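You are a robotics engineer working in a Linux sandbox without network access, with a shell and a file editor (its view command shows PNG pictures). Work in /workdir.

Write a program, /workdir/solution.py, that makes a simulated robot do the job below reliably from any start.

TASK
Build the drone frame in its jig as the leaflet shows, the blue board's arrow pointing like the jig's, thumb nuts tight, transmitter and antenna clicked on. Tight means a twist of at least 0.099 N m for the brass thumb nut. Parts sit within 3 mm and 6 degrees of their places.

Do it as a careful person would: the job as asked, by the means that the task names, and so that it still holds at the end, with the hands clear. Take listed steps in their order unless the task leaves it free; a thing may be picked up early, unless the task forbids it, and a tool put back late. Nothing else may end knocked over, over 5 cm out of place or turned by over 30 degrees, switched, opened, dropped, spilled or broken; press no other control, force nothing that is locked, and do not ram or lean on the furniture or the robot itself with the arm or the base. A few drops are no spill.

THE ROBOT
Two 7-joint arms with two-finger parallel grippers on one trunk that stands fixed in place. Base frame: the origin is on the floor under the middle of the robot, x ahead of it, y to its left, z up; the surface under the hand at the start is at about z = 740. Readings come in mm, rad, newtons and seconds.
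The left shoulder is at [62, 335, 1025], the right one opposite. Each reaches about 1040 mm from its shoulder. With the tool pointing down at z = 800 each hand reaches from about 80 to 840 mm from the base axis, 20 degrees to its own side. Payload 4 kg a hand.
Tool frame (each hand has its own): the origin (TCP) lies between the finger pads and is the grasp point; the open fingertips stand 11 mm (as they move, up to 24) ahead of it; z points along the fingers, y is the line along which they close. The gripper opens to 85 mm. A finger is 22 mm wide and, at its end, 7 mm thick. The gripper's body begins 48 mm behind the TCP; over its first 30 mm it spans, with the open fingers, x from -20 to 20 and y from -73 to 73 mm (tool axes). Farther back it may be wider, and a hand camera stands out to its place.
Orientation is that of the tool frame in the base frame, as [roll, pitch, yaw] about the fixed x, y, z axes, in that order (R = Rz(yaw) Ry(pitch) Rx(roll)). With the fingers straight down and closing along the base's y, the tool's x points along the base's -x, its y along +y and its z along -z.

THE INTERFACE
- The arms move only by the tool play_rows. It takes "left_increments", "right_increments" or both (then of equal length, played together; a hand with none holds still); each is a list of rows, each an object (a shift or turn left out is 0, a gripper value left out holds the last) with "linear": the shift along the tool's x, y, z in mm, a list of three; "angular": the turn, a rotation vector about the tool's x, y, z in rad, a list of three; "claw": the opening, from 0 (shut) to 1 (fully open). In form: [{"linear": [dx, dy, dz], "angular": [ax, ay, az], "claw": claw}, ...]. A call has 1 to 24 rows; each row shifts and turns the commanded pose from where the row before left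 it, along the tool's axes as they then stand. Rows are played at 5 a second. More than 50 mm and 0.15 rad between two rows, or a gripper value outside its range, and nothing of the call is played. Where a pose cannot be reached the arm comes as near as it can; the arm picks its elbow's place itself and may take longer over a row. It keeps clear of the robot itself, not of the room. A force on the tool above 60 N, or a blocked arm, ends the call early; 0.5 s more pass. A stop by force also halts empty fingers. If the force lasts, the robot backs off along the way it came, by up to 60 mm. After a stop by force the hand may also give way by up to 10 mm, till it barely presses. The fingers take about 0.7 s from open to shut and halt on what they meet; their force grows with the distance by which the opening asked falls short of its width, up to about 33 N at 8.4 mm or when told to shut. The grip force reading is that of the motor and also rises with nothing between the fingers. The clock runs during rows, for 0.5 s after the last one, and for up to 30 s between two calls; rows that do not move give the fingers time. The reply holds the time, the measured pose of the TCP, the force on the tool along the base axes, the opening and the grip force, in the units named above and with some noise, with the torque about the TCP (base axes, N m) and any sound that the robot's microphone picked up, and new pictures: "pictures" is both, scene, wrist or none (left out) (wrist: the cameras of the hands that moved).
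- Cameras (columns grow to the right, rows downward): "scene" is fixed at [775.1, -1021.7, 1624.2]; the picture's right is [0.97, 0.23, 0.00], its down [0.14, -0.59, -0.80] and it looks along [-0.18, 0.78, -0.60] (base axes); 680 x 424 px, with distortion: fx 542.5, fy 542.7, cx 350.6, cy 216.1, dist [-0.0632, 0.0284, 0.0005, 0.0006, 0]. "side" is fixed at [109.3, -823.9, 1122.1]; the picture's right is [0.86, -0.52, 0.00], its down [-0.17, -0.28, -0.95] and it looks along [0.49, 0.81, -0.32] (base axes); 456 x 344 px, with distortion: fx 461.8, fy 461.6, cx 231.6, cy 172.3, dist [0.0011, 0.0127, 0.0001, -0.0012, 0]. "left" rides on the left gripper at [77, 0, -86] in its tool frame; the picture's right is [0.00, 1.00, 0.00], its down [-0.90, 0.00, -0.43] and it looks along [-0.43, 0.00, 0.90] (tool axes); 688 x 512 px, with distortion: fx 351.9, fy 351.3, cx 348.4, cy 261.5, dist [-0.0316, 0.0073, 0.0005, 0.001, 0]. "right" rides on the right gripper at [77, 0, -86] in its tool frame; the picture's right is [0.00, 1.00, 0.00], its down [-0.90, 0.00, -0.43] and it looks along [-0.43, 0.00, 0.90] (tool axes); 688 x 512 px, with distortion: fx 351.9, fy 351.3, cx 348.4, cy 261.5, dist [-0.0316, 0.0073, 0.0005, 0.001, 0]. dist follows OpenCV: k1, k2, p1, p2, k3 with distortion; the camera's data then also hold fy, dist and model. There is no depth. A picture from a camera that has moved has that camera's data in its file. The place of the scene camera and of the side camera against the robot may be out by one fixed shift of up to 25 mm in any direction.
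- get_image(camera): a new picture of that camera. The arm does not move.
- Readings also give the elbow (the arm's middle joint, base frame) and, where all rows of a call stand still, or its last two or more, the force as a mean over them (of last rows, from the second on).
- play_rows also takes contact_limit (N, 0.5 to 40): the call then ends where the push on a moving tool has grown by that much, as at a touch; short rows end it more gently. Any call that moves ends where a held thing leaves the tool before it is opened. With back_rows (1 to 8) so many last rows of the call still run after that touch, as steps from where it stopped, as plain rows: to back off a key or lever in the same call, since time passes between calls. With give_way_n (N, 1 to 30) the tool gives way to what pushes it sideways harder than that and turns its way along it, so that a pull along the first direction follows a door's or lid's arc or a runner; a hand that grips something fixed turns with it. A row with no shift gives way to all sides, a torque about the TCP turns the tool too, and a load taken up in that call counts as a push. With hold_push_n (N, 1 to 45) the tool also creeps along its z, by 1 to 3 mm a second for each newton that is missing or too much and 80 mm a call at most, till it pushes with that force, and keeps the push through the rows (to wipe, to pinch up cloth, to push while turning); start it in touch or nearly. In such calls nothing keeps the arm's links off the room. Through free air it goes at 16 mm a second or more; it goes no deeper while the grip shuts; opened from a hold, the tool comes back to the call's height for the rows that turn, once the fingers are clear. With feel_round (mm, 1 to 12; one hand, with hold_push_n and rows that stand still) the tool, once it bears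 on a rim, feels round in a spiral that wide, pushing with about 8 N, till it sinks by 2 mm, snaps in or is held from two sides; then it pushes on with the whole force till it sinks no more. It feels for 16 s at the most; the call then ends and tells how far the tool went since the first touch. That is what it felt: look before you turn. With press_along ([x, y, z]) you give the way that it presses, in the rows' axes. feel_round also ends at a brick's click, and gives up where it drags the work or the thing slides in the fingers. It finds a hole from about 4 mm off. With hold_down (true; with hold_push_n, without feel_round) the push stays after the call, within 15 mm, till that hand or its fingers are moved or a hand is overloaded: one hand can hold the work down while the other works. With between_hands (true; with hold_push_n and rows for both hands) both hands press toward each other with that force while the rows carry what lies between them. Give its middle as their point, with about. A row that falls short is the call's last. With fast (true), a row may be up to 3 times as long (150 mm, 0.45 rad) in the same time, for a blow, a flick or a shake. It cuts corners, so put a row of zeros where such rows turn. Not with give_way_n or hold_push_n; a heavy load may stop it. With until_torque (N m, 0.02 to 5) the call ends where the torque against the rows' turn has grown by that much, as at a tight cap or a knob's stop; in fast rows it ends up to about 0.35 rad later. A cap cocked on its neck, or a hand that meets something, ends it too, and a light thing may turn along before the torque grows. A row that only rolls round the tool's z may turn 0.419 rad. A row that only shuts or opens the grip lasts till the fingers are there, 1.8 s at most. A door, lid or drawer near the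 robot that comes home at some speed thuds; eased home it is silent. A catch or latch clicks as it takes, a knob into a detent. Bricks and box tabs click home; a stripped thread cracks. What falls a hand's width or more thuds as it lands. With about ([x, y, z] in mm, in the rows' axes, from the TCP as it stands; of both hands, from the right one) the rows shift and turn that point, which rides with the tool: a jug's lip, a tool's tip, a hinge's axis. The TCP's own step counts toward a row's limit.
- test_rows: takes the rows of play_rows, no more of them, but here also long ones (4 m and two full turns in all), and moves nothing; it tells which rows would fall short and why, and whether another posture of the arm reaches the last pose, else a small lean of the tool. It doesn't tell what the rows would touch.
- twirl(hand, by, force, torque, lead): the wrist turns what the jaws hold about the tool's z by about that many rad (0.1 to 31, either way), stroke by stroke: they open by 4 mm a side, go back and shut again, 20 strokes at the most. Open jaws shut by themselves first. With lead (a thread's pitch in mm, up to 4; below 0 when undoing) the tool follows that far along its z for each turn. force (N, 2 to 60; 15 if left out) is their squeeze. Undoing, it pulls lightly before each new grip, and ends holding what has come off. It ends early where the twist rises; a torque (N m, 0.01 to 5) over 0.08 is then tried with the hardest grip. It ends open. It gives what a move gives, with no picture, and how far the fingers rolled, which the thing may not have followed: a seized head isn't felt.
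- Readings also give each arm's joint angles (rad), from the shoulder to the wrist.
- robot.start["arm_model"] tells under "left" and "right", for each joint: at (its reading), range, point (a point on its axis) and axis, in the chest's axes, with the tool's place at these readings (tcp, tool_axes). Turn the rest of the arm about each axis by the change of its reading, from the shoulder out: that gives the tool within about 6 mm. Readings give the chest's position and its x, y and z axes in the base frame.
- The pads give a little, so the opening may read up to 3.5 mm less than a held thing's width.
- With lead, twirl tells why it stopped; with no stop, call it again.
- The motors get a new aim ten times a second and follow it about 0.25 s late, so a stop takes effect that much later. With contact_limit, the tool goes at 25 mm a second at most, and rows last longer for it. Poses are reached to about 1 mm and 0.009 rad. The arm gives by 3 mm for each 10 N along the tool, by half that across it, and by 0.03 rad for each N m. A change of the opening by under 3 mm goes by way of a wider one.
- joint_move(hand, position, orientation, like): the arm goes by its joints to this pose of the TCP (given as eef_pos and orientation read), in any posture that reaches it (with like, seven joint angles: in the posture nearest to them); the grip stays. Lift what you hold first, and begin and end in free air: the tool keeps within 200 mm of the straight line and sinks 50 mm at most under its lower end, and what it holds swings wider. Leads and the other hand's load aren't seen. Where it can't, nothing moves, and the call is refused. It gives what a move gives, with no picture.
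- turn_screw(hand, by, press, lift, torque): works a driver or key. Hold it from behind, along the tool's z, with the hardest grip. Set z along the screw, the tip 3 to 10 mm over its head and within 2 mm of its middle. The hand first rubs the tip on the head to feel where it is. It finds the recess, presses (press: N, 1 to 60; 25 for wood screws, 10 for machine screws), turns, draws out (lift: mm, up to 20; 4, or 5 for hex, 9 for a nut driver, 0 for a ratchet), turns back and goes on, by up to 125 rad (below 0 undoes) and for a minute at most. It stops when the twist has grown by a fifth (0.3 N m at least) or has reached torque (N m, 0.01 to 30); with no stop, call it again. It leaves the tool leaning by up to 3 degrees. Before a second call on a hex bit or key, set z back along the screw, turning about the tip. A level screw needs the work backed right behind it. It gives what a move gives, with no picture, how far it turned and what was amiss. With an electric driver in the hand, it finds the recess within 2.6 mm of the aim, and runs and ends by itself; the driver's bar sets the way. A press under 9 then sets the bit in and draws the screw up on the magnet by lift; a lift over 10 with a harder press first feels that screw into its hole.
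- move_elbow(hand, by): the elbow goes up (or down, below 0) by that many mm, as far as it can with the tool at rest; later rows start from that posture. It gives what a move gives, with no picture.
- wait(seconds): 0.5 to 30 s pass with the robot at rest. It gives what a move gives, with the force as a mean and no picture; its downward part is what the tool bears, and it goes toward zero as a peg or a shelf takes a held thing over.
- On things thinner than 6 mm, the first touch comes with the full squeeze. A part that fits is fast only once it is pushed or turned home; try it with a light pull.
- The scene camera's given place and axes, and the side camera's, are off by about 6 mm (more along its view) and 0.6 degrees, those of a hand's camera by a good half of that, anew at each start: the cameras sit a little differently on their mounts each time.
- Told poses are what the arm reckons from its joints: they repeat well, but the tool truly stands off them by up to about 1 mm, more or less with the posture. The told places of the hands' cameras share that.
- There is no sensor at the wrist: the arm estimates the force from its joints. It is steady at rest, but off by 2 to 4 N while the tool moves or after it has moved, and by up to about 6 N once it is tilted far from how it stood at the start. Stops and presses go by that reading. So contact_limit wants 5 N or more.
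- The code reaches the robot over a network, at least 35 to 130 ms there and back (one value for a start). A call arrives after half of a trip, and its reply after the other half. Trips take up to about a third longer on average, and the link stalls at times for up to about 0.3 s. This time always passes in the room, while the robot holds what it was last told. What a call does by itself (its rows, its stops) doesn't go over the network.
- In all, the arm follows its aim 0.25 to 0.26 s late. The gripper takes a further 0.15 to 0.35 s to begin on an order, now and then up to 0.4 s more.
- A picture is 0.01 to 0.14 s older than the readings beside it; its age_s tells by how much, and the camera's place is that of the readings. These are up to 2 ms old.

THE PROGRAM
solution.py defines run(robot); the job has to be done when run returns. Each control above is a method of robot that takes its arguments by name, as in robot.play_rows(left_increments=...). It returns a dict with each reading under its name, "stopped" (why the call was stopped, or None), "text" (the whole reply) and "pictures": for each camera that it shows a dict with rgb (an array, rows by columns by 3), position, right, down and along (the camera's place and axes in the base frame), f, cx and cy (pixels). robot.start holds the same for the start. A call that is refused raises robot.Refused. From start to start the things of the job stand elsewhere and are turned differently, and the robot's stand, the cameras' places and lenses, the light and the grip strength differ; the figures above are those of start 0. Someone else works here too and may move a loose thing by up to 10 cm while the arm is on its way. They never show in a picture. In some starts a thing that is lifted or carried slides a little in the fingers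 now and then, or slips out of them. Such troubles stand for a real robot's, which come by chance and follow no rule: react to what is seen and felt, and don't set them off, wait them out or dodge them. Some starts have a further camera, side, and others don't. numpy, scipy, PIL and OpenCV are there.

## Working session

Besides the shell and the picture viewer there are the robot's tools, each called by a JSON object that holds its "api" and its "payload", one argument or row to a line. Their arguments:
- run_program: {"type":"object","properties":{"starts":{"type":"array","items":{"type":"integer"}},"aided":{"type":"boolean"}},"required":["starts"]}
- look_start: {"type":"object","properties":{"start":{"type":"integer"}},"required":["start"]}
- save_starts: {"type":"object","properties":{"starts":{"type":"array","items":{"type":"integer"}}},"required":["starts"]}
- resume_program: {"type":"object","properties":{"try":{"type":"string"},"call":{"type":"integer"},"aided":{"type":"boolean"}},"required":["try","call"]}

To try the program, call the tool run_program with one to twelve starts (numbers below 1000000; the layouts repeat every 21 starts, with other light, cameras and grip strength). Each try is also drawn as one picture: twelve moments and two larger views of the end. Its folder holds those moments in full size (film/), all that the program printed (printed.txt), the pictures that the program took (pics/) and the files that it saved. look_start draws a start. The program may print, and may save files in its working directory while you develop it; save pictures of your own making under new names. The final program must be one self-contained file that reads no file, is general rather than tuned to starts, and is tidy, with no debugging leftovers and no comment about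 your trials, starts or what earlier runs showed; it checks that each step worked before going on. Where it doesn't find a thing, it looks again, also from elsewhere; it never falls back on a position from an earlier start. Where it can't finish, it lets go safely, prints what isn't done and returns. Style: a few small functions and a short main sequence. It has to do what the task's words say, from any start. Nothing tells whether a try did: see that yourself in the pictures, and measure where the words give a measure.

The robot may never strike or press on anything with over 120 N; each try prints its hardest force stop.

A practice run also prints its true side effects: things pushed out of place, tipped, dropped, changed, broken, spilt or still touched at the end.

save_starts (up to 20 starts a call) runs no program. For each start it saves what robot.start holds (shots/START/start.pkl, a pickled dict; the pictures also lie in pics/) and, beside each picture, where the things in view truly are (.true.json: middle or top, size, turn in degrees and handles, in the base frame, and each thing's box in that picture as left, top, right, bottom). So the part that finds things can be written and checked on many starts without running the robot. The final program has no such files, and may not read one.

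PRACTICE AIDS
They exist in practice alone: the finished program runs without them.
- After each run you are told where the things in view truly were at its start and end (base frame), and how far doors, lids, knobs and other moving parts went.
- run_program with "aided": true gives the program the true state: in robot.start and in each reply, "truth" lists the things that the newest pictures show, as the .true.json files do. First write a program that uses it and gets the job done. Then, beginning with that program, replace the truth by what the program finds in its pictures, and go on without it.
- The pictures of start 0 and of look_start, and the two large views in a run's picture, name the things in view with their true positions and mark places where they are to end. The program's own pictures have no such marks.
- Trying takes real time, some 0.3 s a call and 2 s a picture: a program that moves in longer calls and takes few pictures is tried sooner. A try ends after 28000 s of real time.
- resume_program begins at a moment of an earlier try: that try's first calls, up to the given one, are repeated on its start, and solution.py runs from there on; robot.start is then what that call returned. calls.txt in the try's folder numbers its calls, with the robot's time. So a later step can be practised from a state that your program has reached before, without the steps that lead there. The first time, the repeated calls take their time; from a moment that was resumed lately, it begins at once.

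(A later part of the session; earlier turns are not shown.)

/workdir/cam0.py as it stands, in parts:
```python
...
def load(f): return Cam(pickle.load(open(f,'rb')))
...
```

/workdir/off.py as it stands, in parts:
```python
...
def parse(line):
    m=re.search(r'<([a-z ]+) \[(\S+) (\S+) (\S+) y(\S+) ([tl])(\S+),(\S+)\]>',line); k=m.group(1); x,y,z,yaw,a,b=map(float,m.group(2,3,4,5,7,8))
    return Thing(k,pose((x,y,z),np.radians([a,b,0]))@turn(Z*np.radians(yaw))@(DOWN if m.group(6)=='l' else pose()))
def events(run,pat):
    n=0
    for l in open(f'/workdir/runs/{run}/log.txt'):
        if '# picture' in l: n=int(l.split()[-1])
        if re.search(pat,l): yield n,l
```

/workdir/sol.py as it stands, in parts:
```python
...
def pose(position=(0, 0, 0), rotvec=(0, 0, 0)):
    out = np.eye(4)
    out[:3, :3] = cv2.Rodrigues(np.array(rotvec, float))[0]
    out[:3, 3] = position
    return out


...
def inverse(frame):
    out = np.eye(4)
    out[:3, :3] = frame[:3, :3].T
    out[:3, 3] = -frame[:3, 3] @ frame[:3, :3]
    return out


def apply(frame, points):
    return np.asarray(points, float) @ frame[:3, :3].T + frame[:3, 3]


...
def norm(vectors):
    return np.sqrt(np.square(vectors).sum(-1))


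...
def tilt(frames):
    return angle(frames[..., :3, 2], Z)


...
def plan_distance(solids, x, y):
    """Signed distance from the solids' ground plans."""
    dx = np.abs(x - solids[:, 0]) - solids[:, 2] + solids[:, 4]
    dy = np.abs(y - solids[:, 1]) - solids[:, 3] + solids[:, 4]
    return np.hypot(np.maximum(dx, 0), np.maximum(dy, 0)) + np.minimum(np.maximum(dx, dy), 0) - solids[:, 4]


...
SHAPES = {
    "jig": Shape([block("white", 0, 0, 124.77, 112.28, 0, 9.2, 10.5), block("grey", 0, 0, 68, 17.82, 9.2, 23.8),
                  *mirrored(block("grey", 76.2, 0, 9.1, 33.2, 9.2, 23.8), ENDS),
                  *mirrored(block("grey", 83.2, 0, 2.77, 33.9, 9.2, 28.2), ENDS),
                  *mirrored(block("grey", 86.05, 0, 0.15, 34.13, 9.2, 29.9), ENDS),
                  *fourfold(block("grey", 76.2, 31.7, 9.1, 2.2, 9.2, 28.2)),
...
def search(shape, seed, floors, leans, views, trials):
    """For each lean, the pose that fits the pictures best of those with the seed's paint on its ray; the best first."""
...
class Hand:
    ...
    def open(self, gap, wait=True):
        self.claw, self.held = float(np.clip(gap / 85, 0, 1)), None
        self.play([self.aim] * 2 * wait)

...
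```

```bash
cd /workdir && for s in 170 173 175 178 184 185 186 188; do echo == $s; grep -E "EXP pair|TROUBLE" runs/039_start$s/log.txt | grep -E "pair|plate" | sed -E 's/EXP //; s/^ +//' | cut -c1-70 | paste -sd'|' ; done; V=0 W=170 ./lg 039_start186 690 900 | grep -v tug | grep -v picture| head -50
```

```text
== 170
460.9 pair [-53.90 -22.18 -1.46 y71.5 t-0.0,-0.0]|495.4 pair [-53.85 -22.12 -1.65 y71.6 t-0.0,-0.0]|874.9 pair [-62.97 -25.46 -1.30 y66.2 t-0.9,0.2]|906.6 pair [-63.04 -25.43 -1.17 y66.2 t-0.9,0.3]|1289.3 pair [-93.35 -42.79 0.19 y-119.2 t-2.7,1.4]|1322.6 pair [-93.30 -52.43 -2.58 y-103.6 t0.1,-0.7]|1328.9 pair [-93.24 -52.42 -2.64 y-103.6 t0.0,-0.8]
== 173
374.3 pair [47.35 -12.42 -0.85 y166.7 t-0.3,-0.3]|407.0 pair [47.46 -12.05 -1.74 y166.6 t0.0,-0.1]|901.9 pair [67.64 -16.27 -1.01 y174.3 t-0.3,-0.5]|931.5 pair [67.52 -16.28 -1.00 y174.2 t-0.3,-0.7]|1280.4 pair [105.80 -10.62 -2.77 y178.8 t-0.0,0.9]|1310.2 TROUBLE the top plate is not where it was|1342.0 pair [81.15 -31.53 -4.87 y178.4 t0.0,1.7]|1372.5 pair [63.91 -47.24 -5.78 y169.4 t4.2,0.1]|1453.2 pair [55.38 -106.23 -0.12 y151.4 t0.0,0.0]
== 175
503.8 pair [39.71 5.57 -1.21 y-84.9 t0.0,-0.0]|537.6 pair [39.75 5.53 -1.11 y-84.9 t0.0,-0.0]|816.5 pair [44.84 11.69 -1.17 y-90.1 t0.0,0.0]|848.0 pair [44.82 11.64 -1.19 y-90.1 t0.0,-0.0]|1418.0 pair [59.55 11.56 -0.31 y-90.5 t0.0,0.0]|1449.5 pair [59.42 11.54 -0.25 y-90.5 t0.0,0.0]|1806.7 pair [94.01 4.21 0.44 y77.0 t-0.4,-1.9]|1824.2 TROUBLE the middle plate slipped out of the fingers|1853.9 pair [94.19 4.17 0.41 y77.0 t-0.3,-1.8]|1886.9 pair [94.21 4.05 0.43 y76.9 t-0.2,-1.9]|1999.4 TROUBLE the middle plate slipped out of the fingers|2017.8 pair [102.54 42.94 -0.99 y-90.1 t-0.0,0.1]
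== 178
464.7 pair [-27.29 -42.20 -0.89 y83.4 t-0.9,-0.0]|498.5 pair [-27.19 -42.13 -1.85 y83.5 t-0.1,-0.0]|747.0 pair [-24.88 -103.82 0.15 y87.9 t0.0,-0.0]
== 184
406.6 pair [16.47 13.30 -1.57 y7.2 t0.5,-0.1]|445.9 pair [15.69 13.06 -1.67 y7.6 t0.0,0.0]|734.5 pair [14.23 20.24 -1.78 y7.6 t0.0,0.0]|765.6 pair [14.14 20.24 -1.49 y7.6 t0.0,0.0]|1064.8 pair [12.39 29.13 -1.76 y5.7 t0.0,0.0]|1096.6 pair [12.48 29.16 -1.86 y5.7 t0.0,0.0]|1426.3 pair [46.41 83.45 0.12 y5.9 t-0.0,0.0]
== 185
373.6 pair [-23.82 37.46 -2.23 y-50.8 t0.0,0.0]|418.4 pair [-23.79 37.50 -2.32 y-51.1 t0.0,0.0]|745.8 pair [-68.75 100.51 -0.12 y-45.9 t-0.0,0.0]
== 186
391.1 pair [45.46 7.90 -0.94 y168.3 t0.1,-0.6]|433.9 pair [45.69 8.20 -2.28 y168.5 t0.0,-0.0]|721.1 pair [55.82 7.17 -0.41 y-12.2 t0.0,-0.9]|741.6 TROUBLE the middle plate slipped out of the fingers
== 188
404.5 pair [-4.97 -8.95 -1.47 y73.3 t0.0,0.0]|424.2 TROUBLE the middle plate slipped out of the fingers|455.9 pair [-5.01 -9.00 -1.08 y73.5 t-0.1,-0.0]|490.0 pair [-4.76 -9.00 -1.61 y73.3 t-0.0,0.0]|855.3 pair [-15.04 -42.51 -1.30 y69.8 t-1.7,0.1]|888.4 pair [-15.09 -42.47 -1.18 y69.8 t-1.7,0.1]|1057.4 pair [-36.84 -99.72 -0.36 y74.7 t0.0,0.0]
699.0 again [<middle plate [472.77 -173.98 741.69 y91.2 t-0.8,-0.1]>]
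713.4 again [<top plate [464.37 -118.52 739.85 y78.9 t0.1,0.3]>]
713.4 STEP 5 middle plate cpu 91
721.1 located <middle plate [472.82 -174.18 741.50 y91.1 t-0.9,-0.0]> 0.56 [0.62, 0.56]
721.1 located <top plate [464.55 -118.53 740.20 y78.9 t0.0,0.0]> 0.85 [0.88, 0.90]
721.1 EXP pair [55.82 7.17 -0.41 y-12.2 t0.0,-0.9]
726.0 located <middle plate [473.38 -174.31 741.99 y91.0 t-0.7,-0.3]> 0.67 [0.67, 0.59]
728.9 located <middle plate [473.12 -174.20 742.27 y91.0 t-0.6,-0.4]> 0.63 [0.65, 0.59]
735.1 grasped [0.04, -0.0, -1.41]
735.1 EXP line [[-15.0, 15.0], [89.0, 2.0]] 2.20 0.00 54.87
735.1 EXP place [370.96 150.97 741.00 y82.7 t0.0,0.0] 25 0.91
741.6 TROUBLE the middle plate slipped out of the fingers
752.3 again [<middle plate [489.67 -180.55 745.54 y77.5 t0.4,-5.7]>]
```

```bash
cd /workdir && cat tg; ./tg 039_start169 453 1125 20; V=1 W=200 ./lg 039_start169 1080 1100 | grep -v picture | tail -22
```

```text
#!/bin/bash
# tg RUN t0 t1 [every]
G="tug" ./lg $1 $2 $3 | awk -v n=${4:-1} '{c++; if(n>1 && c%n!=1) next; print}' | sed -E 's/, /,/g; s/tug //' | cut -c1-120
476.0 0.00 [-1.3,6.4,-4.1] [-3.6,6.7,35.9] [0.0,0.0,0.0] [402.5,14.1,766.8]
521.1 8.40 [-1.0,26.3,-6.6] [0.1,-18.3,35.5] [0.03,0.0,-0.0] [405.2,-1.7,766.9]
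566.2 9.70 [-1.9,26.0,-6.6] [0.4,-20.6,37.4] [-0.17,-0.0,-0.1] [404.8,-3.1,766.8]
611.2 13.80 [-1.1,25.3,-5.0] [-0.4,-21.0,38.2] [-0.16,-0.0,-0.1] [405.0,-3.1,766.8]
656.0 16.80 [1.3,26.3,-6.1] [-0.2,-21.9,38.2] [-0.25,-0.0,-0.0] [404.6,-3.8,766.8]
700.8 18.10 [0.5,27.2,-5.2] [-0.1,-23.1,37.5] [0.06,0.0,0.1] [404.6,-4.5,766.9]
745.9 19.60 [0.4,27.1,-4.7] [0.3,-23.7,37.5] [0.16,0.0,-0.2] [404.5,-4.8,766.9]
790.8 24.20 [-1.3,27.1,-2.3] [-0.3,-21.9,38.0] [0.18,0.0,-0.1] [404.7,-3.4,766.8]
835.6 25.80 [-1.8,27.4,-1.1] [-0.7,-23.4,37.3] [-0.02,-0.0,-0.0] [404.6,-4.0,766.8]
880.5 27.00 [0.5,27.7,-2.2] [-0.3,-23.2,37.4] [0.19,0.0,-0.1] [404.5,-4.1,766.9]
925.5 30.20 [1.6,26.3,-2.7] [-0.4,-21.5,38.2] [-0.0,-0.0,0.1] [404.5,-2.8,766.9]
970.4 32.60 [-1.5,26.3,-3.3] [0.2,-21.6,38.4] [-0.2,-0.0,0.2] [404.6,-3.2,767.0]
1015.2 35.60 [-1.7,26.3,-4.5] [-0.1,-21.3,38.6] [0.01,0.0,0.1] [404.7,-3.2,767.0]
1060.0 39.10 [-0.3,26.0,-2.6] [0.0,-21.5,38.6] [-0.08,-0.0,-0.0] [404.7,-3.2,767.0]
1081.3 . l 7 {cl: 40} [400.10 45.10 802.00 y90.1 l-14.3,-0.1] g0.0 F[1.2, -0.2, 0.4]
1084.3 . r 7 {cl: 40} [405.30 -149.20 819.90 y0.2 l0.2,0.0] g85.0 F[-0.2, -0.4, -2.0]
```

```bash
cd /workdir && cat > strokes.py <<'E'
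import re,glob,sys,numpy as np
for d in sorted(glob.glob(f'/workdir/runs/{sys.argv[1]}_start*')):
    cur=[];out=[];stop=''
    for l in open(d+'/log.txt'):
        w=l.split()
        if len(w)<2: continue
        if w[1]=='tug':
            v=[float(x) for x in re.findall(r'-?\d+\.?\d*',l)]
            cur.append(v+[bool(stop)])
        elif w[1]=='.':
            stop='stopped' in l or 'blocked' in l
        elif w[1]=='again' and cur:
            a=np.array(cur[:-8]); cur=[]
            F=np.linalg.norm(a[:,2:4],axis=1)
            print(d[-3:],f"t0 {a[0,0]:.0f} dur {a[-1,0]-a[0,0]:.0f} n {len(a)} span@10 {a[min(10,len(a)-1),1]:.1f} last3 {a[-3:,1]} F {F[-3:].round()} holderFz {a[[3,-3,-2,-1],7].round()} holder moved {(a[-2,11:14]-a[0,11:14]).round(1)} stopped {bool(a[-1,-1])}")
E
python strokes.py 039
```

```text
169 t0 476 dur 593 n 265 span@10 7.7 last3 [39.5 39.5 39.7] F [27. 27.  3.] holderFz [37. 38. 39. 38.] holder moved [  2.2 -17.2   0.1] stopped False
169 t0 1193 dur 337 n 151 span@10 6.5 last3 [25.81 26.   26.1 ] F [26. 26.  2.] holderFz [37. 38. 38. 38.] holder moved [ -3.  -12.4   0. ] stopped False
169 t0 1645 dur 411 n 184 span@10 6.9 last3 [25.52 25.84 25.93] F [26. 26.  1.] holderFz [37. 38. 38. 44.] holder moved [ -4.  -13.1   0. ] stopped False
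169 t0 2171 dur 456 n 204 span@10 8.8 last3 [47.16 47.62 48.31] F [25. 28. 25.] holderFz [37. 39. 39. 39.] holder moved [ -3.2 -18.4   0.3] stopped False
170 t0 519 dur 303 n 142 span@10 9.8 last3 [31.78 32.24 37.09] F [26. 21.  1.] holderFz [37. 38. 21.  3.] holder moved [-0.1 -7.2  0.1] stopped False
170 t0 933 dur 307 n 144 span@10 7.8 last3 [47.22 48.68 49.38] F [27. 26. 26.] holderFz [37. 38. 39. 38.] holder moved [ -2.2 -13.6   0.1] stopped False
173 t0 432 dur 417 n 194 span@10 9.5 last3 [43.48 43.69 43.89] F [27. 26.  2.] holderFz [36. 39. 39. 37.] holder moved [ -0.1 -14.6   0.3] stopped False
173 t0 958 dur 274 n 128 span@10 7.1 last3 [47.71 48.02 48.44] F [25. 25. 25.] holderFz [38. 37. 37. 37.] holder moved [ -2.2 -13.9  -0.2] stopped False
173 t0 1396 dur 7 n 4 span@10 33.2 last3 [11.59 22.14 33.23] F [1. 1. 1.] holderFz [37. 37. 37. 37.] holder moved [ 0.3 -0.1  0. ] stopped False
175 t0 566 dur 200 n 94 span@10 7.4 last3 [33.83 33.91 34.39] F [26. 26.  1.] holderFz [37. 37. 37. 37.] holder moved [  0.4 -10.3  -0.2] stopped False
175 t0 872 dur 496 n 232 span@10 6.6 last3 [34.17 34.37 34.78] F [25. 28.  0.] holderFz [37. 37. 38. 37.] holder moved [ -0.7 -11.8  -0.2] stopped False
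175 t0 1473 dur 283 n 133 span@10 6.5 last3 [46.74 47.15 47.85] F [25. 26. 24.] holderFz [38. 37. 37. 37.] holder moved [-2.  -9.4 -0.1] stopped False
175 t0 1910 dur 30 n 15 span@10 10.4 last3 [11.81 12.41 12.73] F [25. 24.  1.] holderFz [37. 38. 39. 37.] holder moved [ -0.7 -11.    0.1] stopped False
178 t0 523 dur 177 n 83 span@10 7.2 last3 [26.46 26.66 27.86] F [25. 24.  1.] holderFz [36. 37. 36. 38.] holder moved [ -1.3 -14.8   0.1] stopped False
184 t0 471 dur 214 n 100 span@10 6.6 last3 [21.61 21.64 21.76] F [27. 27.  1.] holderFz [38. 38. 38. 37.] holder moved [-3.8 13.  -0.1] stopped False
184 t0 796 dur 220 n 103 span@10 7.5 last3 [22.7  23.43 23.65] F [27. 26.  2.] holderFz [37. 37. 37.  1.] holder moved [-2.3 12.4  0.1] stopped True
184 t0 1124 dur 253 n 118 span@10 7.7 last3 [33.16 33.47 33.59] F [26. 27.  2.] holderFz [38. 38. 38. 37.] holder moved [-2.4 12.   0.2] stopped False
185 t0 445 dur 251 n 117 span@10 7.9 last3 [39.12 39.58 40.02] F [26. 26.  2.] holderFz [38. 37. 36. 38.] holder moved [-1.9 11.7  0.3] stopped False
186 t0 453 dur 216 n 101 span@10 9.7 last3 [27.9 28.  28.4] F [26. 27.  1.] holderFz [37. 37. 38. 39.] holder moved [  2.1 -18.    0. ] stopped False
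188 t0 514 dur 292 n 137 span@10 7.6 last3 [47.2  47.61 47.9 ] F [26. 25. 25.] holderFz [37. 38. 38. 38.] holder moved [ -1.4 -12.6   0.3] stopped False
188 t0 912 dur 95 n 45 span@10 7.9 last3 [20.18 20.47 20.93] F [26. 26.  0.] holderFz [36. 38. 38. 39.] holder moved [ -1.5 -10.9   0. ] stopped False
```

```bash
cd /workdir && export OMP_NUM_THREADS=1; cat off.py | head -70; grep -n "picture" runs/039_start186/log.txt | awk '$2>741 && $2<790' | tr -s ' ' | paste -sd' '; awk '$1>752 && $1<800 && $2=="candidate"' runs/039_start186/log.txt | sort -k10,10 -r | head -8; python - <<'E'
from off import *
import json,glob
for s in range(20):
    d=json.load(open(glob.glob(f'/workdir/shots/{s}/pics/*scene*.true.json')[0]))
    L=d if isinstance(d,list) else d.get('things',d)
    P={t['name']:pose(t['centre'][:2]+[0],Z*np.radians(t['yaw'])) for t in L if 'plate' in t['name']}
    rel=inverse(P['middle plate'])@P['top plate']; sk=SHAPES['top plate'].skin; p=apply(rel,sk)
    dist=plan_distance(SHAPES['middle plate'].solids[:1],*p.T[:2])
    print(s,round(dist.min()),round(dist[sk[:,2]>3].min()),end=' | ')
E
```

```text
# offline helpers
import sol, pickle, glob, types, time
from sol import *
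from rect import pack
sol.trace=lambda *a: None
fmt=sol._fmt
def views(run, which=None, hands=None):
    hands={} if hands is None else hands; out=[]
    fs=sorted(glob.glob(f'/workdir/runs/{run}/v[0-9]*.pkl')) if which is None else [f'/workdir/runs/{run}/v{i:03d}.pkl' for i in which]
    for f in fs:
        d=pickle.load(open(f,'rb')); p=d['picture']; p['rgb']=cv2.imdecode(p['rgb'],1)
        h=hands.setdefault(d['side'],Hand.__new__(Hand))
        if not hasattr(h,'side'):
            h.side=d['side']; h.edge=690; h.mount=d['mount']; h.mounting=Guess(d['mounting'],1e-4,1e-6); h.shoulder=np.array([61,335 if h.side=='left' else -335,1025.]); h.grey=d.get('grey')
        h.gap=d['gap']; h.tool=d.get('tool',camera_pose(p)@inverse(h.mount)); out.append(View(h,p))
    return out
def bgr(v,gamma=0.8): return (255*(v.rgb/255)**gamma).astype(np.uint8)[...,::-1].copy()
def overlay(v,things,others=(),centre=None,half=None,size=400):
    if half is None: A=np.array([[size/688,0,0],[0,size/688,0]]); wh=(size,size*512//688)
    else:
        c=v.pixels(things[0].middle if centre is None else centre); s=size/2/half; A=np.array([[s,0,size/2-s*c[0]],[0,s,size/2-s*c[1]]]); wh=(size,size)
    im=cv2.warpAffine(bgr(v),A,wh,flags=cv2.INTER_CUBIC)
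    for t in things:
        pts=v.edges(t,t.near([*things,*others]),2)[0]
        for p in v.pixels(pts): cv2.circle(im,tuple(np.int32((p@A[:,:2].T+A[:,2])*16)),9,(0,255,0),-1,cv2.LINE_AA,4)
    return im
def grid(ims,n,out='/workdir/view/a.png'): pack([ims[i:i+n] for i in range(0,len(ims),n)],out)
def surveyed(s,run='009'):
    vs=views(f'{run}_start{s}'); k,m=pickle.load(open(f'/workdir/view/det{s}.pkl','rb'))
    for h,p in zip((vs[0].hand,vs[6].hand),m): h.grey=table_colour([v for v in vs if v.hand is h]); h.mounting.expect(1e-4,1e-6,p)
    for v in vs: v.error.expect(.4,.001)
    return vs,[Thing(*a) for a in k]
def surveyed2(s):
    vs=views(f'010_start{s}'); k,m=pickle.load(open(f'/workdir/view/cal{s}.pkl','rb'))
    for h,p in zip((vs[0].hand,vs[9].hand),m): h.grey=table_colour([v for v in vs[:18] if v.hand is h]); h.mounting.expect(1e-4,1e-6,p)
    for v in vs: v.error.expect(.6,.002)
    return vs,[Thing(*a) for a in k]
import re
def parse(line):
    m=re.search(r'<([a-z ]+) \[(\S+) (\S+) (\S+) y(\S+) ([tl])(\S+),(\S+)\]>',line); k=m.group(1); x,y,z,yaw,a,b=map(float,m.group(2,3,4,5,7,8))
    return Thing(k,pose((x,y,z),np.radians([a,b,0]))@turn(Z*np.radians(yaw))@(DOWN if m.group(6)=='l' else pose()))
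def events(run,pat):
    n=0
    for l in open(f'/workdir/runs/{run}/log.txt'):
        if '# picture' in l: n=int(l.split()[-1])
        if re.search(pat,l): yield n,l
844: 745.8 # picture 75 847: 748.0 # picture 76 850: 750.2 # picture 77 853: 752.3 # picture 78 865: 759.1 # picture 79 868: 761.1 # picture 80 871: 763.4 # picture 81 874: 765.6 # picture 82 878: 770.1 # picture 83 881: 773.4 # picture 84 884: 775.9 # picture 85 887: 778.7 # picture 86 890: 781.8 # picture 87 893: 784.8 # picture 88 896: 787.5 # picture 89
  752.3 candidate <middle plate [489.67 -180.55 745.54 y77.5 t0.4,-5.7]> 0.53 4
  752.3 candidate <middle plate [489.61 -180.57 745.31 y77.5 t0.3,-5.6]> 0.53 4
  752.3 candidate <middle plate [489.59 -180.58 745.37 y77.5 t0.4,-5.5]> 0.53 4
  752.3 candidate <middle plate [489.10 -180.24 747.60 y77.5 t2.4,0.4]> 0.40 4
  752.3 candidate <middle plate [482.94 -180.11 747.10 y77.2 t3.8,34.6]> 0.15 4
  752.3 candidate <middle plate [638.35 -50.23 770.11 y-90.1 t0.4,0.2]> 0.09 2
  752.3 candidate <middle plate [536.86 -416.05 767.66 y-163.3 t-19.7,14.5]> 0.04 2
  765.6 candidate <top plate [467.78 -115.79 742.63 y79.4 t2.4,-2.2]> 0.03 4
0 111 129 | 1 -27 -27 | 2 -27 -27 | 3 271 282 | 4 93 107 | 5 -28 -27 | 6 55 68 | 7 -26 -26 | 8 -18 8 | 9 -1 25 | 10 -28 -13 | 11 212 234 | 12 -16 8 | 13 5 16 | 14 29 46 | 15 221 241 | 16 -27 -27 | 17 -28 -21 | 18 -27 -27 | 19 -28 -28 | 
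```

```bash
cd /workdir && export OMP_NUM_THREADS=1; S=420 N=2 ./pc 039_start186 492,-150,748 110 79 80 81 82
```

```text
(no output)
```

View /workdir/view/a.png

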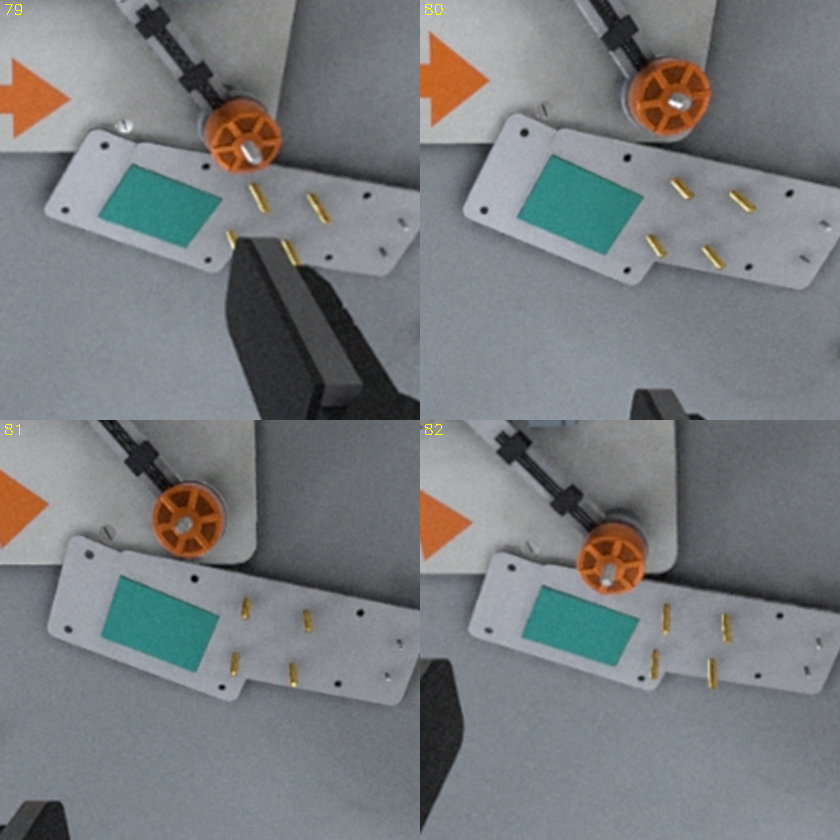

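```bash
cd /workdir && export OMP_NUM_THREADS=1; cat ed.py build.py | head -50; cat t_again.py | head -40
```

```text
def sub(f,a,b):
    f='/workdir/'+f; s=open(f).read(); assert s.count(a)==1,(f,s.count(a),a); open(f,'w').write(s.replace(a,b))
def redef(f,name,text):
    """replace the def/class `name` (top level or method, by the indentation of text) with text"""
    import ast
    f='/workdir/'+f; s=open(f).read(); L=s.split('\n')
    nodes=[n for n in ast.walk(ast.parse(s)) if isinstance(n,(ast.FunctionDef,ast.ClassDef)) and n.name==name]
    assert len(nodes)==1,(name,len(nodes)); n=nodes[0]; a=min([n.lineno]+[d.lineno for d in n.decorator_list])-1
    if text.strip(): L[a:n.end_lineno]=text.strip('\n').split('\n')
    else: L[a-(2 if n.col_offset==0 else 1):n.end_lineno]=[]
    open(f,'w').write('\n'.join(L))
import sys,glob,re
# build.py [final] [extra files...]
args=sys.argv[1:]; final='final' in args
text=''.join(open(f).read() for f in sorted(glob.glob('/workdir/src/*.py')))
if final:
    text=''.join(l for l in text.splitlines(True) if not l.strip().startswith('trace('))
else:
    text+=open('/workdir/dev.py').read()
    open('/workdir/sol.py','w').write(text)
    text+=''.join(open(f).read() for f in args)
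open('/workdir/solution.py','w').write(text)
compile(text,'solution.py','exec'); print(len(text.splitlines()),'lines')
from off import *
import sys,os
# re-run detection on the recorded find_again views
ims=[]
for a in sys.argv[1:]:
    run,*ts=a.split(':'); run=sorted(glob.glob(f'/workdir/runs/*_start{run}'))[-1].split('/')[-1] if '_' not in run else run
    step=0; last=None
    for n,l in events(run,' (again|STEP|DROP|located) '):
        w=l.split()
        if w[1]=='STEP': step=int(w[2]); continue
        if w[1]!='again': last=parse(l); continue
        if ts and not any(abs(float(w[0])-float(t))<1 for t in ts): continue
        b=sol.resume_bench(None,run,step); vs=views(run,[n-2,n-1,n]); kind=last.kind
        for v in vs: v.error.expect(0.3,0.001)
        # the loose one of this kind that is missing now is unknown: keep only those still seen
        b.loose=[t for t in b.loose if t.kind!=kind or not any(v.sees(t.middle[None])[0] for v in vs) or refit(Thing(kind,t.pose,1,.02),vs,t.near(b.things))>0.4]
        hints=[last.pose]+[b.frame@s for k,s in STEPS[step:step+1] if k==kind]
        t0=time.time(); f=detect(kind,1,vs,b.things,hints)
        print(run[-3:],w[0],fmt(f),f'{likeness(f[0],vs,b.things):.2f}' if f else '',f'{time.time()-t0:.0f}s',flush=True)
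        c=f[0].middle if f else np.r_[last.middle[:2],765]
        ims.append(overlay(vs[0],f,b.things,centre=c,half=max(SHAPES[kind].radius*1.7,45 if f else 110),size=270))
grid(ims,5,os.environ.get('O','/workdir/view/a.png'))
```

```bash
cd /workdir && V=1 W=210 ./lg 039_start170 1535 1790 | grep -v picture | awk '/STEP/{n++} {print}' | grep -n -E "STEP|short|seated|held|feel|fr:" | sed -n 1,60p | cut -c1-250
```

```text
5:1552.2 held (-0.19 -0.16 -0.05 -0.38 0.02 -0.18) [0.45, 0.40]
7:1555.0 held (-0.07 0.01 0.01 -0.12 0.02 -0.06) [0.43, 0.38]
10:1566.2 short spacer -0.93 (-0.32 0.23 0.93 0.02 0.36 0.05)
11:1569.4 seated spacer (0.21 -0.11 -0.37 -0.17 0.15 -0.00) 0.51
13:1569.4 STEP 12 spacer cpu 125
18:1593.4 held (-2.33 -0.01 2.88 -0.18 1.19 0.01) [0.45, 0.46]
20:1595.6 held (-0.09 0.02 0.09 -0.13 0.02 0.01) [0.50, 0.47]
23:1604.3 short spacer 36.67 (-0.37 0.75 -36.67 -0.04 -0.05 -0.04)
24:1612.5 . l 2 {hp: 9, fr: 3} [626.10 57.20 811.20 y-22.2 l0.2,0.2] g10.3 F[-2.5, -0.1, 1.1] stopped in row 2 (left hand): it sank and bears again, or is held from two sides; the commanded pose is now the measure
26:1614.3 short spacer -3.87 (-3.37 -0.03 3.87 0.24 0.64 -0.21)
27:1617.8 seated spacer (1.78 1.02 -1.49 -0.00 1.03 -0.00) 0.37
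29:1617.8 STEP 13 camera cpu 129
34:1640.0 held (0.09 -0.01 0.15 0.27 -0.02 0.17) [0.63, 0.59]
36:1642.1 held (0.04 -0.03 -0.03 0.07 0.01 0.07) [0.65, 0.61]
39:1649.3 short camera 29.40 (-0.56 0.42 -29.40 -0.13 0.07 -0.01)
40:1666.4 . l 2 {hp: 9, fr: 3} [639.00 60.50 826.70 y-90.6 l-0.4,0.4] g58.7 F[-4.6, -1.6, 10.9] {'the left went': [0.1, 1.7, -0.1]}
42:1668.7 short camera 29.50 (-1.30 -2.04 -29.50 0.21 0.14 -0.87)
43:1685.8 . l 2 {hp: 14, fr: 3} [638.00 62.90 826.70 y-87.9 l-0.2,0.3] g58.7 F[-3.0, -1.5, 7.6] {'the left went': [-1.7, 2.1, 0.0]}
45:1688.1 short camera 29.10 (-0.08 -2.13 -29.10 -0.25 0.13 0.45)
46:1705.3 . l 2 {hp: 20, fr: 3} [641.70 61.30 827.10 y-91.6 l0.2,0.8] g58.7 F[-4.6, -0.1, 9.1] {'the left went': [3.3, 0.1, 0.2]}
48:1707.4 short camera 29.20 (-0.35 -1.14 -29.20 -0.02 0.25 -1.39)
49:1709.1 held (-0.05 0.01 -0.12 -0.01 0.12 0.02) [0.63, 0.59]
51:1711.0 held (0.00 0.00 0.01 -0.04 0.10 -0.01) [0.65, 0.61]
54:1719.5 short camera 28.83 (-0.29 0.02 -28.83 0.20 -0.07 -0.19)
55:1736.6 . l 2 {hp: 9, fr: 3} [640.80 61.50 826.90 y-90.1 l0.0,0.5] g58.7 F[-4.3, -0.2, 10.1] {'the left went': [1.0, 2.1, 0.2]}
57:1738.8 short camera 28.93 (-1.02 -1.66 -28.93 -0.21 0.21 -1.39)
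58:1756.0 . l 2 {hp: 14, fr: 3} [641.10 60.50 826.70 y-89.0 l0.2,0.3] g58.7 F[-3.7, 1.7, 8.9] {'the left went': [1.5, -0.2, 0.1]}
60:1758.3 short camera 28.93 (-0.87 -0.16 -28.93 0.02 0.10 -0.76)
61:1775.5 . l 2 {hp: 20, fr: 3} [641.30 62.60 826.60 y-89.3 l-0.2,0.2] g58.7 F[-4.7, -1.7, 8.6] {'the left went': [1.6, 3.3, 0.0]}
63:1777.7 short camera 28.93 (-1.22 -2.46 -28.93 -0.21 0.21 -1.10)
66:1785.1 held (-0.13 -0.01 -0.16 -0.24 0.16 0.17) [0.63, 0.60]
```

```bash
cd /workdir && cat > shorts.py <<'E'
import re,glob,sys,numpy as np,collections
S=collections.defaultdict(list)
for r in sys.argv[1:]:
  for d in sorted(glob.glob(f'/workdir/runs/{r}_start*')):
    held=np.zeros(6);sh=[]
    for l in open(d+'/log.txt'):
        w=l.split()
        if len(w)<2: continue
        if d.endswith('169') and float(w[0])>2700: break
        if w[1]=='grasped': held=np.zeros(6);sh=[]
        if w[1]=='held' and not sh: held+=[float(x) for x in re.search(r'\((.*?)\)',l).group(1).split()]
        if w[1]=='short':
            m=re.search(r'short (.*?) (-?[\d.]+) \(',l); k=m.group(1); sh.append(float(m.group(2)))
        if w[1] in('STEP','TROUBLE') and sh: S[k].append((d[-3:],held,sh)); sh=[]
for k,v in S.items():
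    H=np.array([h for _,h,_ in v])
    print(k,len(v),'held med',np.median(H,0)[[0,1,2,4]].round(2),'iqr',(np.percentile(H,75,0)-np.percentile(H,25,0))[[0,1,2,4]].round(2),'last',np.percentile([s[-1] for *_,s in v],[0,50,100]).round(1))
    for n,h,s in v:
        if len(s)>1 or abs(h[0])>1.5: print('     ',n,h[[0,1,2,4]].round(1),np.round(s,1))
E
python shorts.py 039
```

```text
bottom plate 10 held med [ 0.08 -0.03 -0.11 -0.04] iqr [0.29 0.16 0.24 0.1 ] last [-0.6 -0.3  0.1]
orange arm 20 held med [-0.06 -0.03  0.06 -0.11] iqr [0.34 0.06 0.27 0.12] last [-0.8 -0.3  1. ]
silver arm 22 held med [-0.1  -0.01  0.01 -0.04] iqr [0.29 0.08 0.26 0.18] last [-2.3 -0.2  1.2]
      173 [0.4 0.  0.  0.2] [ 1.9 -0.4]
      178 [0. 0. 0. 0.] [1.3 1.4 1.2]
      184 [-0.1  0.3 -0.2  0.3] [42.8 -2.3]
      186 [ 0.1 -0.  -0.1  0.1] [ 1.6 -0.5]
middle plate 8 held med [ 0.07 -0.04 -0.18 -0.04] iqr [0.3  0.08 0.26 0.25] last [-0.2 -0.   0.2]
transmitter 8 held med [-0.05 -0.06 -0.05  0.08] iqr [0.32 0.1  0.16 0.13] last [-0.7  0.   0.4]
red board 8 held med [-0.   -0.03 -0.26  0.05] iqr [0.35 0.03 0.16 0.31] last [-0.3  0.1  0.6]
blue board 8 held med [ 0.14 -0.   -0.   -0.29] iqr [0.15 0.08 0.26 0.06] last [-0.3 -0.2  0.2]
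spacer 32 held med [-0.34 -0.02  0.06  0.01] iqr [0.26 0.21 0.28 0.11] last [-4.4 -0.9 -0. ]
      170 [-2.4  0.   3.   1.2] [36.7 -3.9]
      173 [-0.5  0.  -0.2  0.1] [39.6 -0.6]
      175 [-0.2 -0.2  0.1 -0. ] [39. -2.]
      175 [-1.8  0.2  2.7  0.8] [36.4 -4.3]
      178 [-2.1 -0.1  2.2  0.9] [37.  -3.5]
      178 [-0.4  0.2  0.3  0. ] [38.2 -1.9]
      180 [-1.4 -0.2  1.6  0.6] [38.5 -1.7]
      184 [-0.2 -0.2  0.1  0.1] [36.7 -1.8]
      184 [-1.8 -0.1  2.8  1. ] [36.9 -3.7]
      185 [-0.3  0.   0.1  0. ] [39.6 -0.6]
      188 [-2.   0.2  2.5  0.8] [36.  -4.4]
camera 10 held med [-0.11 -0.04  0.15  0.02] iqr [0.36 0.07 0.35 0.17] last [-1.3 -0.7 28.9]
      170 [ 0.  -0.  -0.   0.2] [29.4 29.5 29.1 29.2 28.8 28.9 28.9 28.9]
      170 [-0. -0.  0.  0.] [29.  28.5 28.6 27.5 29.4 28.  27.2 26.2]
      170 [0. 0. 0. 0.] [27.  -0.1]
      173 [-0.4  0.   0.4  0.2] [29.7 -0.8]
      175 [-0.3 -0.   0.4 -0.7] [29.5 -1. ]
      178 [-1.  -0.1  0.4  0.1] [29.2 -0.8]
      180 [-0.4 -0.2  0.5  0.4] [29.  -1.3]
      188 [ 0.1 -0.1 -0.2 -0. ] [29.2 -0.5]
top plate 8 held med [ 0.16 -0.03 -0.06 -0.3 ] iqr [0.41 0.08 0.15 0.35] last [-0.4 -0.1  0.3]
nut 32 held med [-0.4  -0.03  0.08  0.1 ] iqr [0.32 0.1  0.38 0.12] last [-2.3 -0.3  0.3]
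      178 [-0.6  0.1 -0.3  0. ] [ 3.7 -1.1]
      180 [-1.4 -0.1  2.   1.2] [ 2.8 -2.3]
      185 [-0.6  0.  -0.1  0.2] [ 4.6 -1. ]
      185 [-0.4 -0.  -0.2  0. ] [ 3.8 -0.2]
```

```bash
cd /workdir && python - <<'E'
import re,glob,numpy as np
for r in ('016','018','039'):
  for d in sorted(glob.glob(f'/workdir/runs/{r}_start*')):
    first=False
    for l in open(d+'/log.txt'):
        w=l.split()
        if len(w)<2: continue
        if w[1]=='located': k=re.search(r'<(.*?) \[',l).group(1)
        if w[1]=='grasped': first=True
        if w[1]=='short': first=False
        if w[1]=='held' and first:
            h=np.array([float(x) for x in re.search(r'\((.*?)\)',l).group(1).split()])
            if abs(h[2])>1.5 or abs(h[4])>2.5 or abs(h[0])>1.5: print(r,d[-3:],w[0],k,h.round(1),l[l.rfind(')')+1:].strip())
E
cat pfit.py | head -50
```

```text
016 129 1372.8 nut [-1.4 -0.   1.9  0.   1.8 -0. ] [0.56, 0.57]
016 129 1490.0 nut [-1.4  0.1  2.3  0.   2.1 -0. ] [0.59, 0.62]
016 137 190.3 bottom plate [-2.2 -0.3  6.2 -0.3 -2.5 -0.3] [0.25, 0.39]
016 137 317.3 silver arm [-0.1 -0.  -0.2 -0.1 -3.5  0.1] [0.56, 0.56]
016 137 619.9 spacer [-1.6 -0.2  2.6 -0.3  0.2  0. ] [0.50, 0.51]
016 137 880.6 nut [-0.9 -0.   1.2 -0.   3.1  0. ] [0.54, 0.57]
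016 137 1030.8 nut [-0.3  0.   0.7  0.1  3.4 -0. ] [0.53, 0.54]
016 137 1325.9 nut [-1.6  0.1 -0.2  0.   0.3 -0. ] [0.41, 0.40]
016 139 154.1 bottom plate [-0.5  0.1  1.6 -0.2 -2.1  0. ] [0.62, 0.63]
016 139 733.7 spacer [-1.6  0.   2.  -0.1  0.2  0. ] [0.57, 0.58]
016 139 1996.1 antenna [-1.1 -0.   5.1  0.2  0.  -0. ] [0.41, 0.45]
018 147 134.7 spacer [-1.7 -0.1  0.9 -0.2 -0.6 -0. ] [0.43, 0.44]
018 147 435.9 transmitter [ 0.1  0.   2.1 -0.2  0.9  0.5] [0.65, 0.66]
018 147 640.7 spacer [-2.1  0.1  2.8 -0.2  1.5  0.1] [0.61, 0.63]
018 147 680.9 spacer [-2.1 -0.2  2.6  0.1  0.6 -0. ] [0.49, 0.49]
018 147 1801.7 antenna [-1.6  0.4  2.  -0.3  0.2  0. ] [0.57, 0.58]
018 152 151.4 antenna [-1.7  0.2  2.3 -0.1  0.3  0. ] [0.56, 0.56]
018 162 819.4 camera [-1.9 -0.1 -0.3 -0.4 -4.8  0.6] [0.53, 0.54]
018 162 1159.8 nut [-0.2 -0.1  0.7  0.   4.   0. ] [0.55, 0.57]
018 162 1884.1 antenna [-1.5 -0.3  2.6  0.2  0.5 -0. ] [0.54, 0.57]
018 165 508.5 middle plate [-0.5  0.  -1.  -0.  -3.3 -0. ] [0.42, 0.49]
039 169 5009.6 top plate [-0.5 -0.   0.4 -0.1  3.2  0.1] [0.39, 0.54]
039 170 1311.8 middle plate [-0.9 -0.1 -1.2  0.1 -4.5  0.4] [0.39, 0.55]
039 170 1593.4 spacer [-2.3 -0.   2.9 -0.2  1.2  0. ] [0.45, 0.46]
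039 170 2969.2 antenna [-1.3 -0.3  1.7  0.2  0.5 -0. ] [0.64, 0.65]
039 173 1945.5 nut [ 0.6  0.1 -1.2  0.   3.1 -0. ] [0.58, 0.58]
039 175 2037.4 middle plate [ 0.7  0.4  0.5  0.   2.9 -2.2] [0.56, 0.64]
039 175 2263.6 spacer [-1.7  0.2  2.7 -0.1  0.7 -0. ] [0.42, 0.43]
039 175 2426.6 nut [-2.6 -0.   2.  -0.  -6.9 -0. ] [0.45, 0.47]
039 175 3048.2 nut [-1.  -0.   0.7 -0.  -2.8 -0.1] [0.61, 0.63]
039 178 272.4 orange arm [-0.2 -0.   0.1  0.  -3.9 -0.1] [0.32, 0.54]
039 178 937.2 spacer [-2.1 -0.1  2.1  0.   0.9 -0. ] [0.46, 0.48]
039 178 2243.2 antenna [-1.2 -0.1  2.6  0.1  0.5 -0. ] [0.61, 0.62]
039 180 651.1 spacer [-1.4 -0.1  1.5 -0.   0.6  0. ] [0.44, 0.44]
039 180 1250.8 nut [-1.4 -0.1  1.9  0.1  1.2 -0. ] [0.56, 0.57]
039 184 161.5 antenna [-1.4  0.2  2.1 -0.4  0.1  0. ] [0.72, 0.76]
039 184 1636.9 spacer [-1.8 -0.1  2.8 -0.3  1.   0. ] [0.50, 0.51]
039 185 1076.7 camera [ 1.9  0.1  0.8  0.2 -1.1  0.6] [0.51, 0.51]
039 185 2092.3 antenna [-1.7 -0.2  1.6  0.3  0.3  0.1] [0.49, 0.51]
039 188 1208.7 spacer [-2.   0.1  2.4 -0.5  0.8  0. ] [0.50, 0.51]
039 188 1464.2 nut [-0.4 -0.   0.3 -0.   3.6  0. ] [0.62, 0.62]
039 188 1725.9 nut [-0.3 -0.1  0.2 -0.   3.2  0. ] [0.54, 0.57]
039 188 2419.3 antenna [-1.5 -0.2  2.   0.1  0.3 -0. ] [0.66, 0.66]
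039 188 2445.1 antenna [-1.3  0.2  1.7 -0.1  0.5  0. ] [0.66, 0.66]
from off import *
import inspect
def defaults(f): return {k:float(v.default) for k,v in inspect.signature(f).parameters.items()}
def observe(v,thing,alts,reach,others=()):
    """edge residuals + derivative wrt alternative shapes"""
    eye=apply(inverse(thing.pose),v.camera[:3,3]); rows=thing.shape.edges(eye); i=np.nonzero(rows[:,9]>0)[0]
    i=i[v.sees(apply(thing.pose,rows[i,:3]+.15*rows[i,6:9]),[thing,*others])]
    points,across,weight,offset,clear=v.edges(thing,others,reach); lev=v.levers(points,across); cam=v.camera
    bycam=-np.c_[lev@cam[:3,:3],np.cross(points-cam[:3,3],lev)@cam[:3,:3]]
    byp=np.array([((a.edges(eye)[i,:3]-rows[i,:3])@thing.pose[:3,:3].T*lev).sum(1)/1e-5 for a in alts]).reshape(len(alts),len(i)).T
    byf=((v.pixels(points)-v.centre)*across).sum(1)
    return np.c_[lev,np.cross(points-thing.pose[:3,3],lev)],bycam,byp,byf,weight*clear/(1+(4*offset/reach)**2),offset
def solve(obs,models,params,free,reaches,fsig=1e-6):
    # obs: (view, thing, modelname, others)
    keys=[(m,k) for m in free for k in free[m]]
    gs=list(dict.fromkeys([g for v,t,m,o in obs for g in (t,v.error,v.hand.mounting)])); hs=list(dict.fromkeys(o[0].hand for o in obs))
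    n0=len(keys)+len(hs); slot={g:n0+6*i+np.arange(6) for i,g in enumerate(gs)}; n=n0+6*len(gs)
    for h in hs: h.df=getattr(h,'df',0.)
    for reach in reaches:
        shapes={m:models[m](**params[m]) for m in models}; alts={m:[models[m](**{**params[m],k:params[m][k]+1e-5}) for k in free.get(m,[])] for m in models}
        tr=np.r_[np.full(len(keys),1.),np.full(len(hs),fsig**-2.),np.concatenate([g.trust for g in gs])]
        H=np.diag(tr); b=tr*np.r_[np.zeros(len(keys)),[-h.df for h in hs],np.concatenate([difference(g.expected,g.pose) for g in gs])]; res={}
        for v,t,m,o in obs:
            t.shape=shapes[m]; A,C,P,F,w,off=observe(v,t,alts[m],reach,o); J=np.c_[A,C,C,P,F]
            idx=np.r_[slot[t],slot[v.error],slot[v.hand.mounting],[keys.index((m,k)) for k in free.get(m,[])],len(keys)+hs.index(v.hand)].astype(int)
            H[np.ix_(idx,idx)]+=J.T@(J*w[:,None]); b[idx]+=J.T@(w*off); res.setdefault(m,[]).extend(abs(off[w>.05]))
        st=np.linalg.solve(H,b)
        for g in gs: g.pose=nudged(g.pose,st[slot[g]])
        for i,(m,k) in enumerate(keys): params[m][k]+=st[i]
        for i,h in enumerate(hs): h.df+=st[len(keys)+i]
        for v in dict.fromkeys(o[0] for o in obs): v.focal=v.focal*(1+st[len(keys)+hs.index(v.hand)])
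    print({m:round(float(np.median(r)),3) for m,r in res.items()})
    for m in free: print(m,', '.join(f'{k}={params[m][k]:.2f}' for k in free[m]))
```

```bash
cd /workdir && export OMP_NUM_THREADS=1; python build.py; cat > t_size.py <<'E'
from off import *
import sys,collections
# picks from the bare table: refit with scaled models, report z - 740
cases=collections.defaultdict(list)
for d in sorted(glob.glob('/workdir/runs/039_start*')):
    run=d.split('/')[-1]; seq=[]
    for n,l in events(run,' (located|grasped|STEP) '):
        w=l.split()
        if w[1]=='STEP': seq=[]
        elif w[1]=='located': seq.append((n,parse(l)))
        elif seq:
            t=seq[-1][1]
            if tilt(t.pose)<0.05 and abs(t.pose[2,3]-740)<2.6: cases[t.kind].append((run,[n for n,_ in seq[-2:]],t))
for k,v in cases.items(): print(k,len(v),np.round([t.pose[2,3]-740 for *_,t in v],1))
E
python t_size.py
```

```text
1713 lines
bottom plate 4 [-0.7 -0.9 -0.6 -0.6]
orange arm 22 [ 0.2  0.3 -0.4  0.6  0.6 -0.6  0.  -0.1 -0.   0.   0.2 -0.   0.1  0.2
  0.2  0.1 -0.2 -0.1  0.2  0.6 -0.1  0.1]
silver arm 22 [ 0.1  0.3 -0.7  0.8 -0.5  0.6  0.4 -0.1  0.1 -0.1 -0.1  0.1  0.   0.1
 -0.  -0.5  0.1  0.7  0.1  0.6 -1.1 -0.8]
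middle plate 26 [ 1.6  1.5  1.4  1.6  1.4  1.6  1.1  0.6  1.6  1.1  2.1 -0.2  1.3  0.4
  0.7  0.4  0.1  0.9 -0.3  1.6  1.7  0.   0.1  2.3  1.2 -0.6]
transmitter 8 [-0.6 -0.6  0.2  0.3 -0.6 -0.2 -0.  -0.8]
blue board 11 [-0.7 -0.5 -1.6 -0.8 -0.1 -0.1 -0.1 -0.5 -0.6  0.  -0.9]
spacer 29 [ 0.1 -0.3 -0.8 -1.9  0.2 -1.1 -0.8 -0.3  0.5 -0.7 -0.2 -0.3 -0.7 -1.5
 -0.3 -0.1 -0.4  0.4 -0.3 -0.3 -0.8  0.1 -0.6 -0.6 -0.4 -1.1 -0.1 -0.5
 -0.6]
camera 12 [-0.8 -0.9 -1.1 -0.1 -0.2 -0.8 -1.4 -1.1 -0.6 -0.4 -0.5 -1.3]
top plate 7 [-0.9 -0.5  0.2 -0.1 -0.3 -0.1 -0.6]
nut 36 [-0.5 -1.2 -0.8  0.5  1.3 -0.2 -0.8 -0.3  0.7 -0.  -0.2  0.2  0.2 -0.2
 -0.1  0.5 -0.5 -0.8  0.2  0.3 -0.1 -0.7  0.1 -0.3 -0.2 -0.6  0.2  0.6
 -0.4 -1.4 -1.4 -0.1 -1.3 -0.5 -0.3  0.3]
antenna 14 [ 0.2 -0.8 -0.3 -0.2 -0.7 -0.6 -0.4 -0.8 -0.1 -0.8 -1.3 -0.2 -0.5 -1.6]
```

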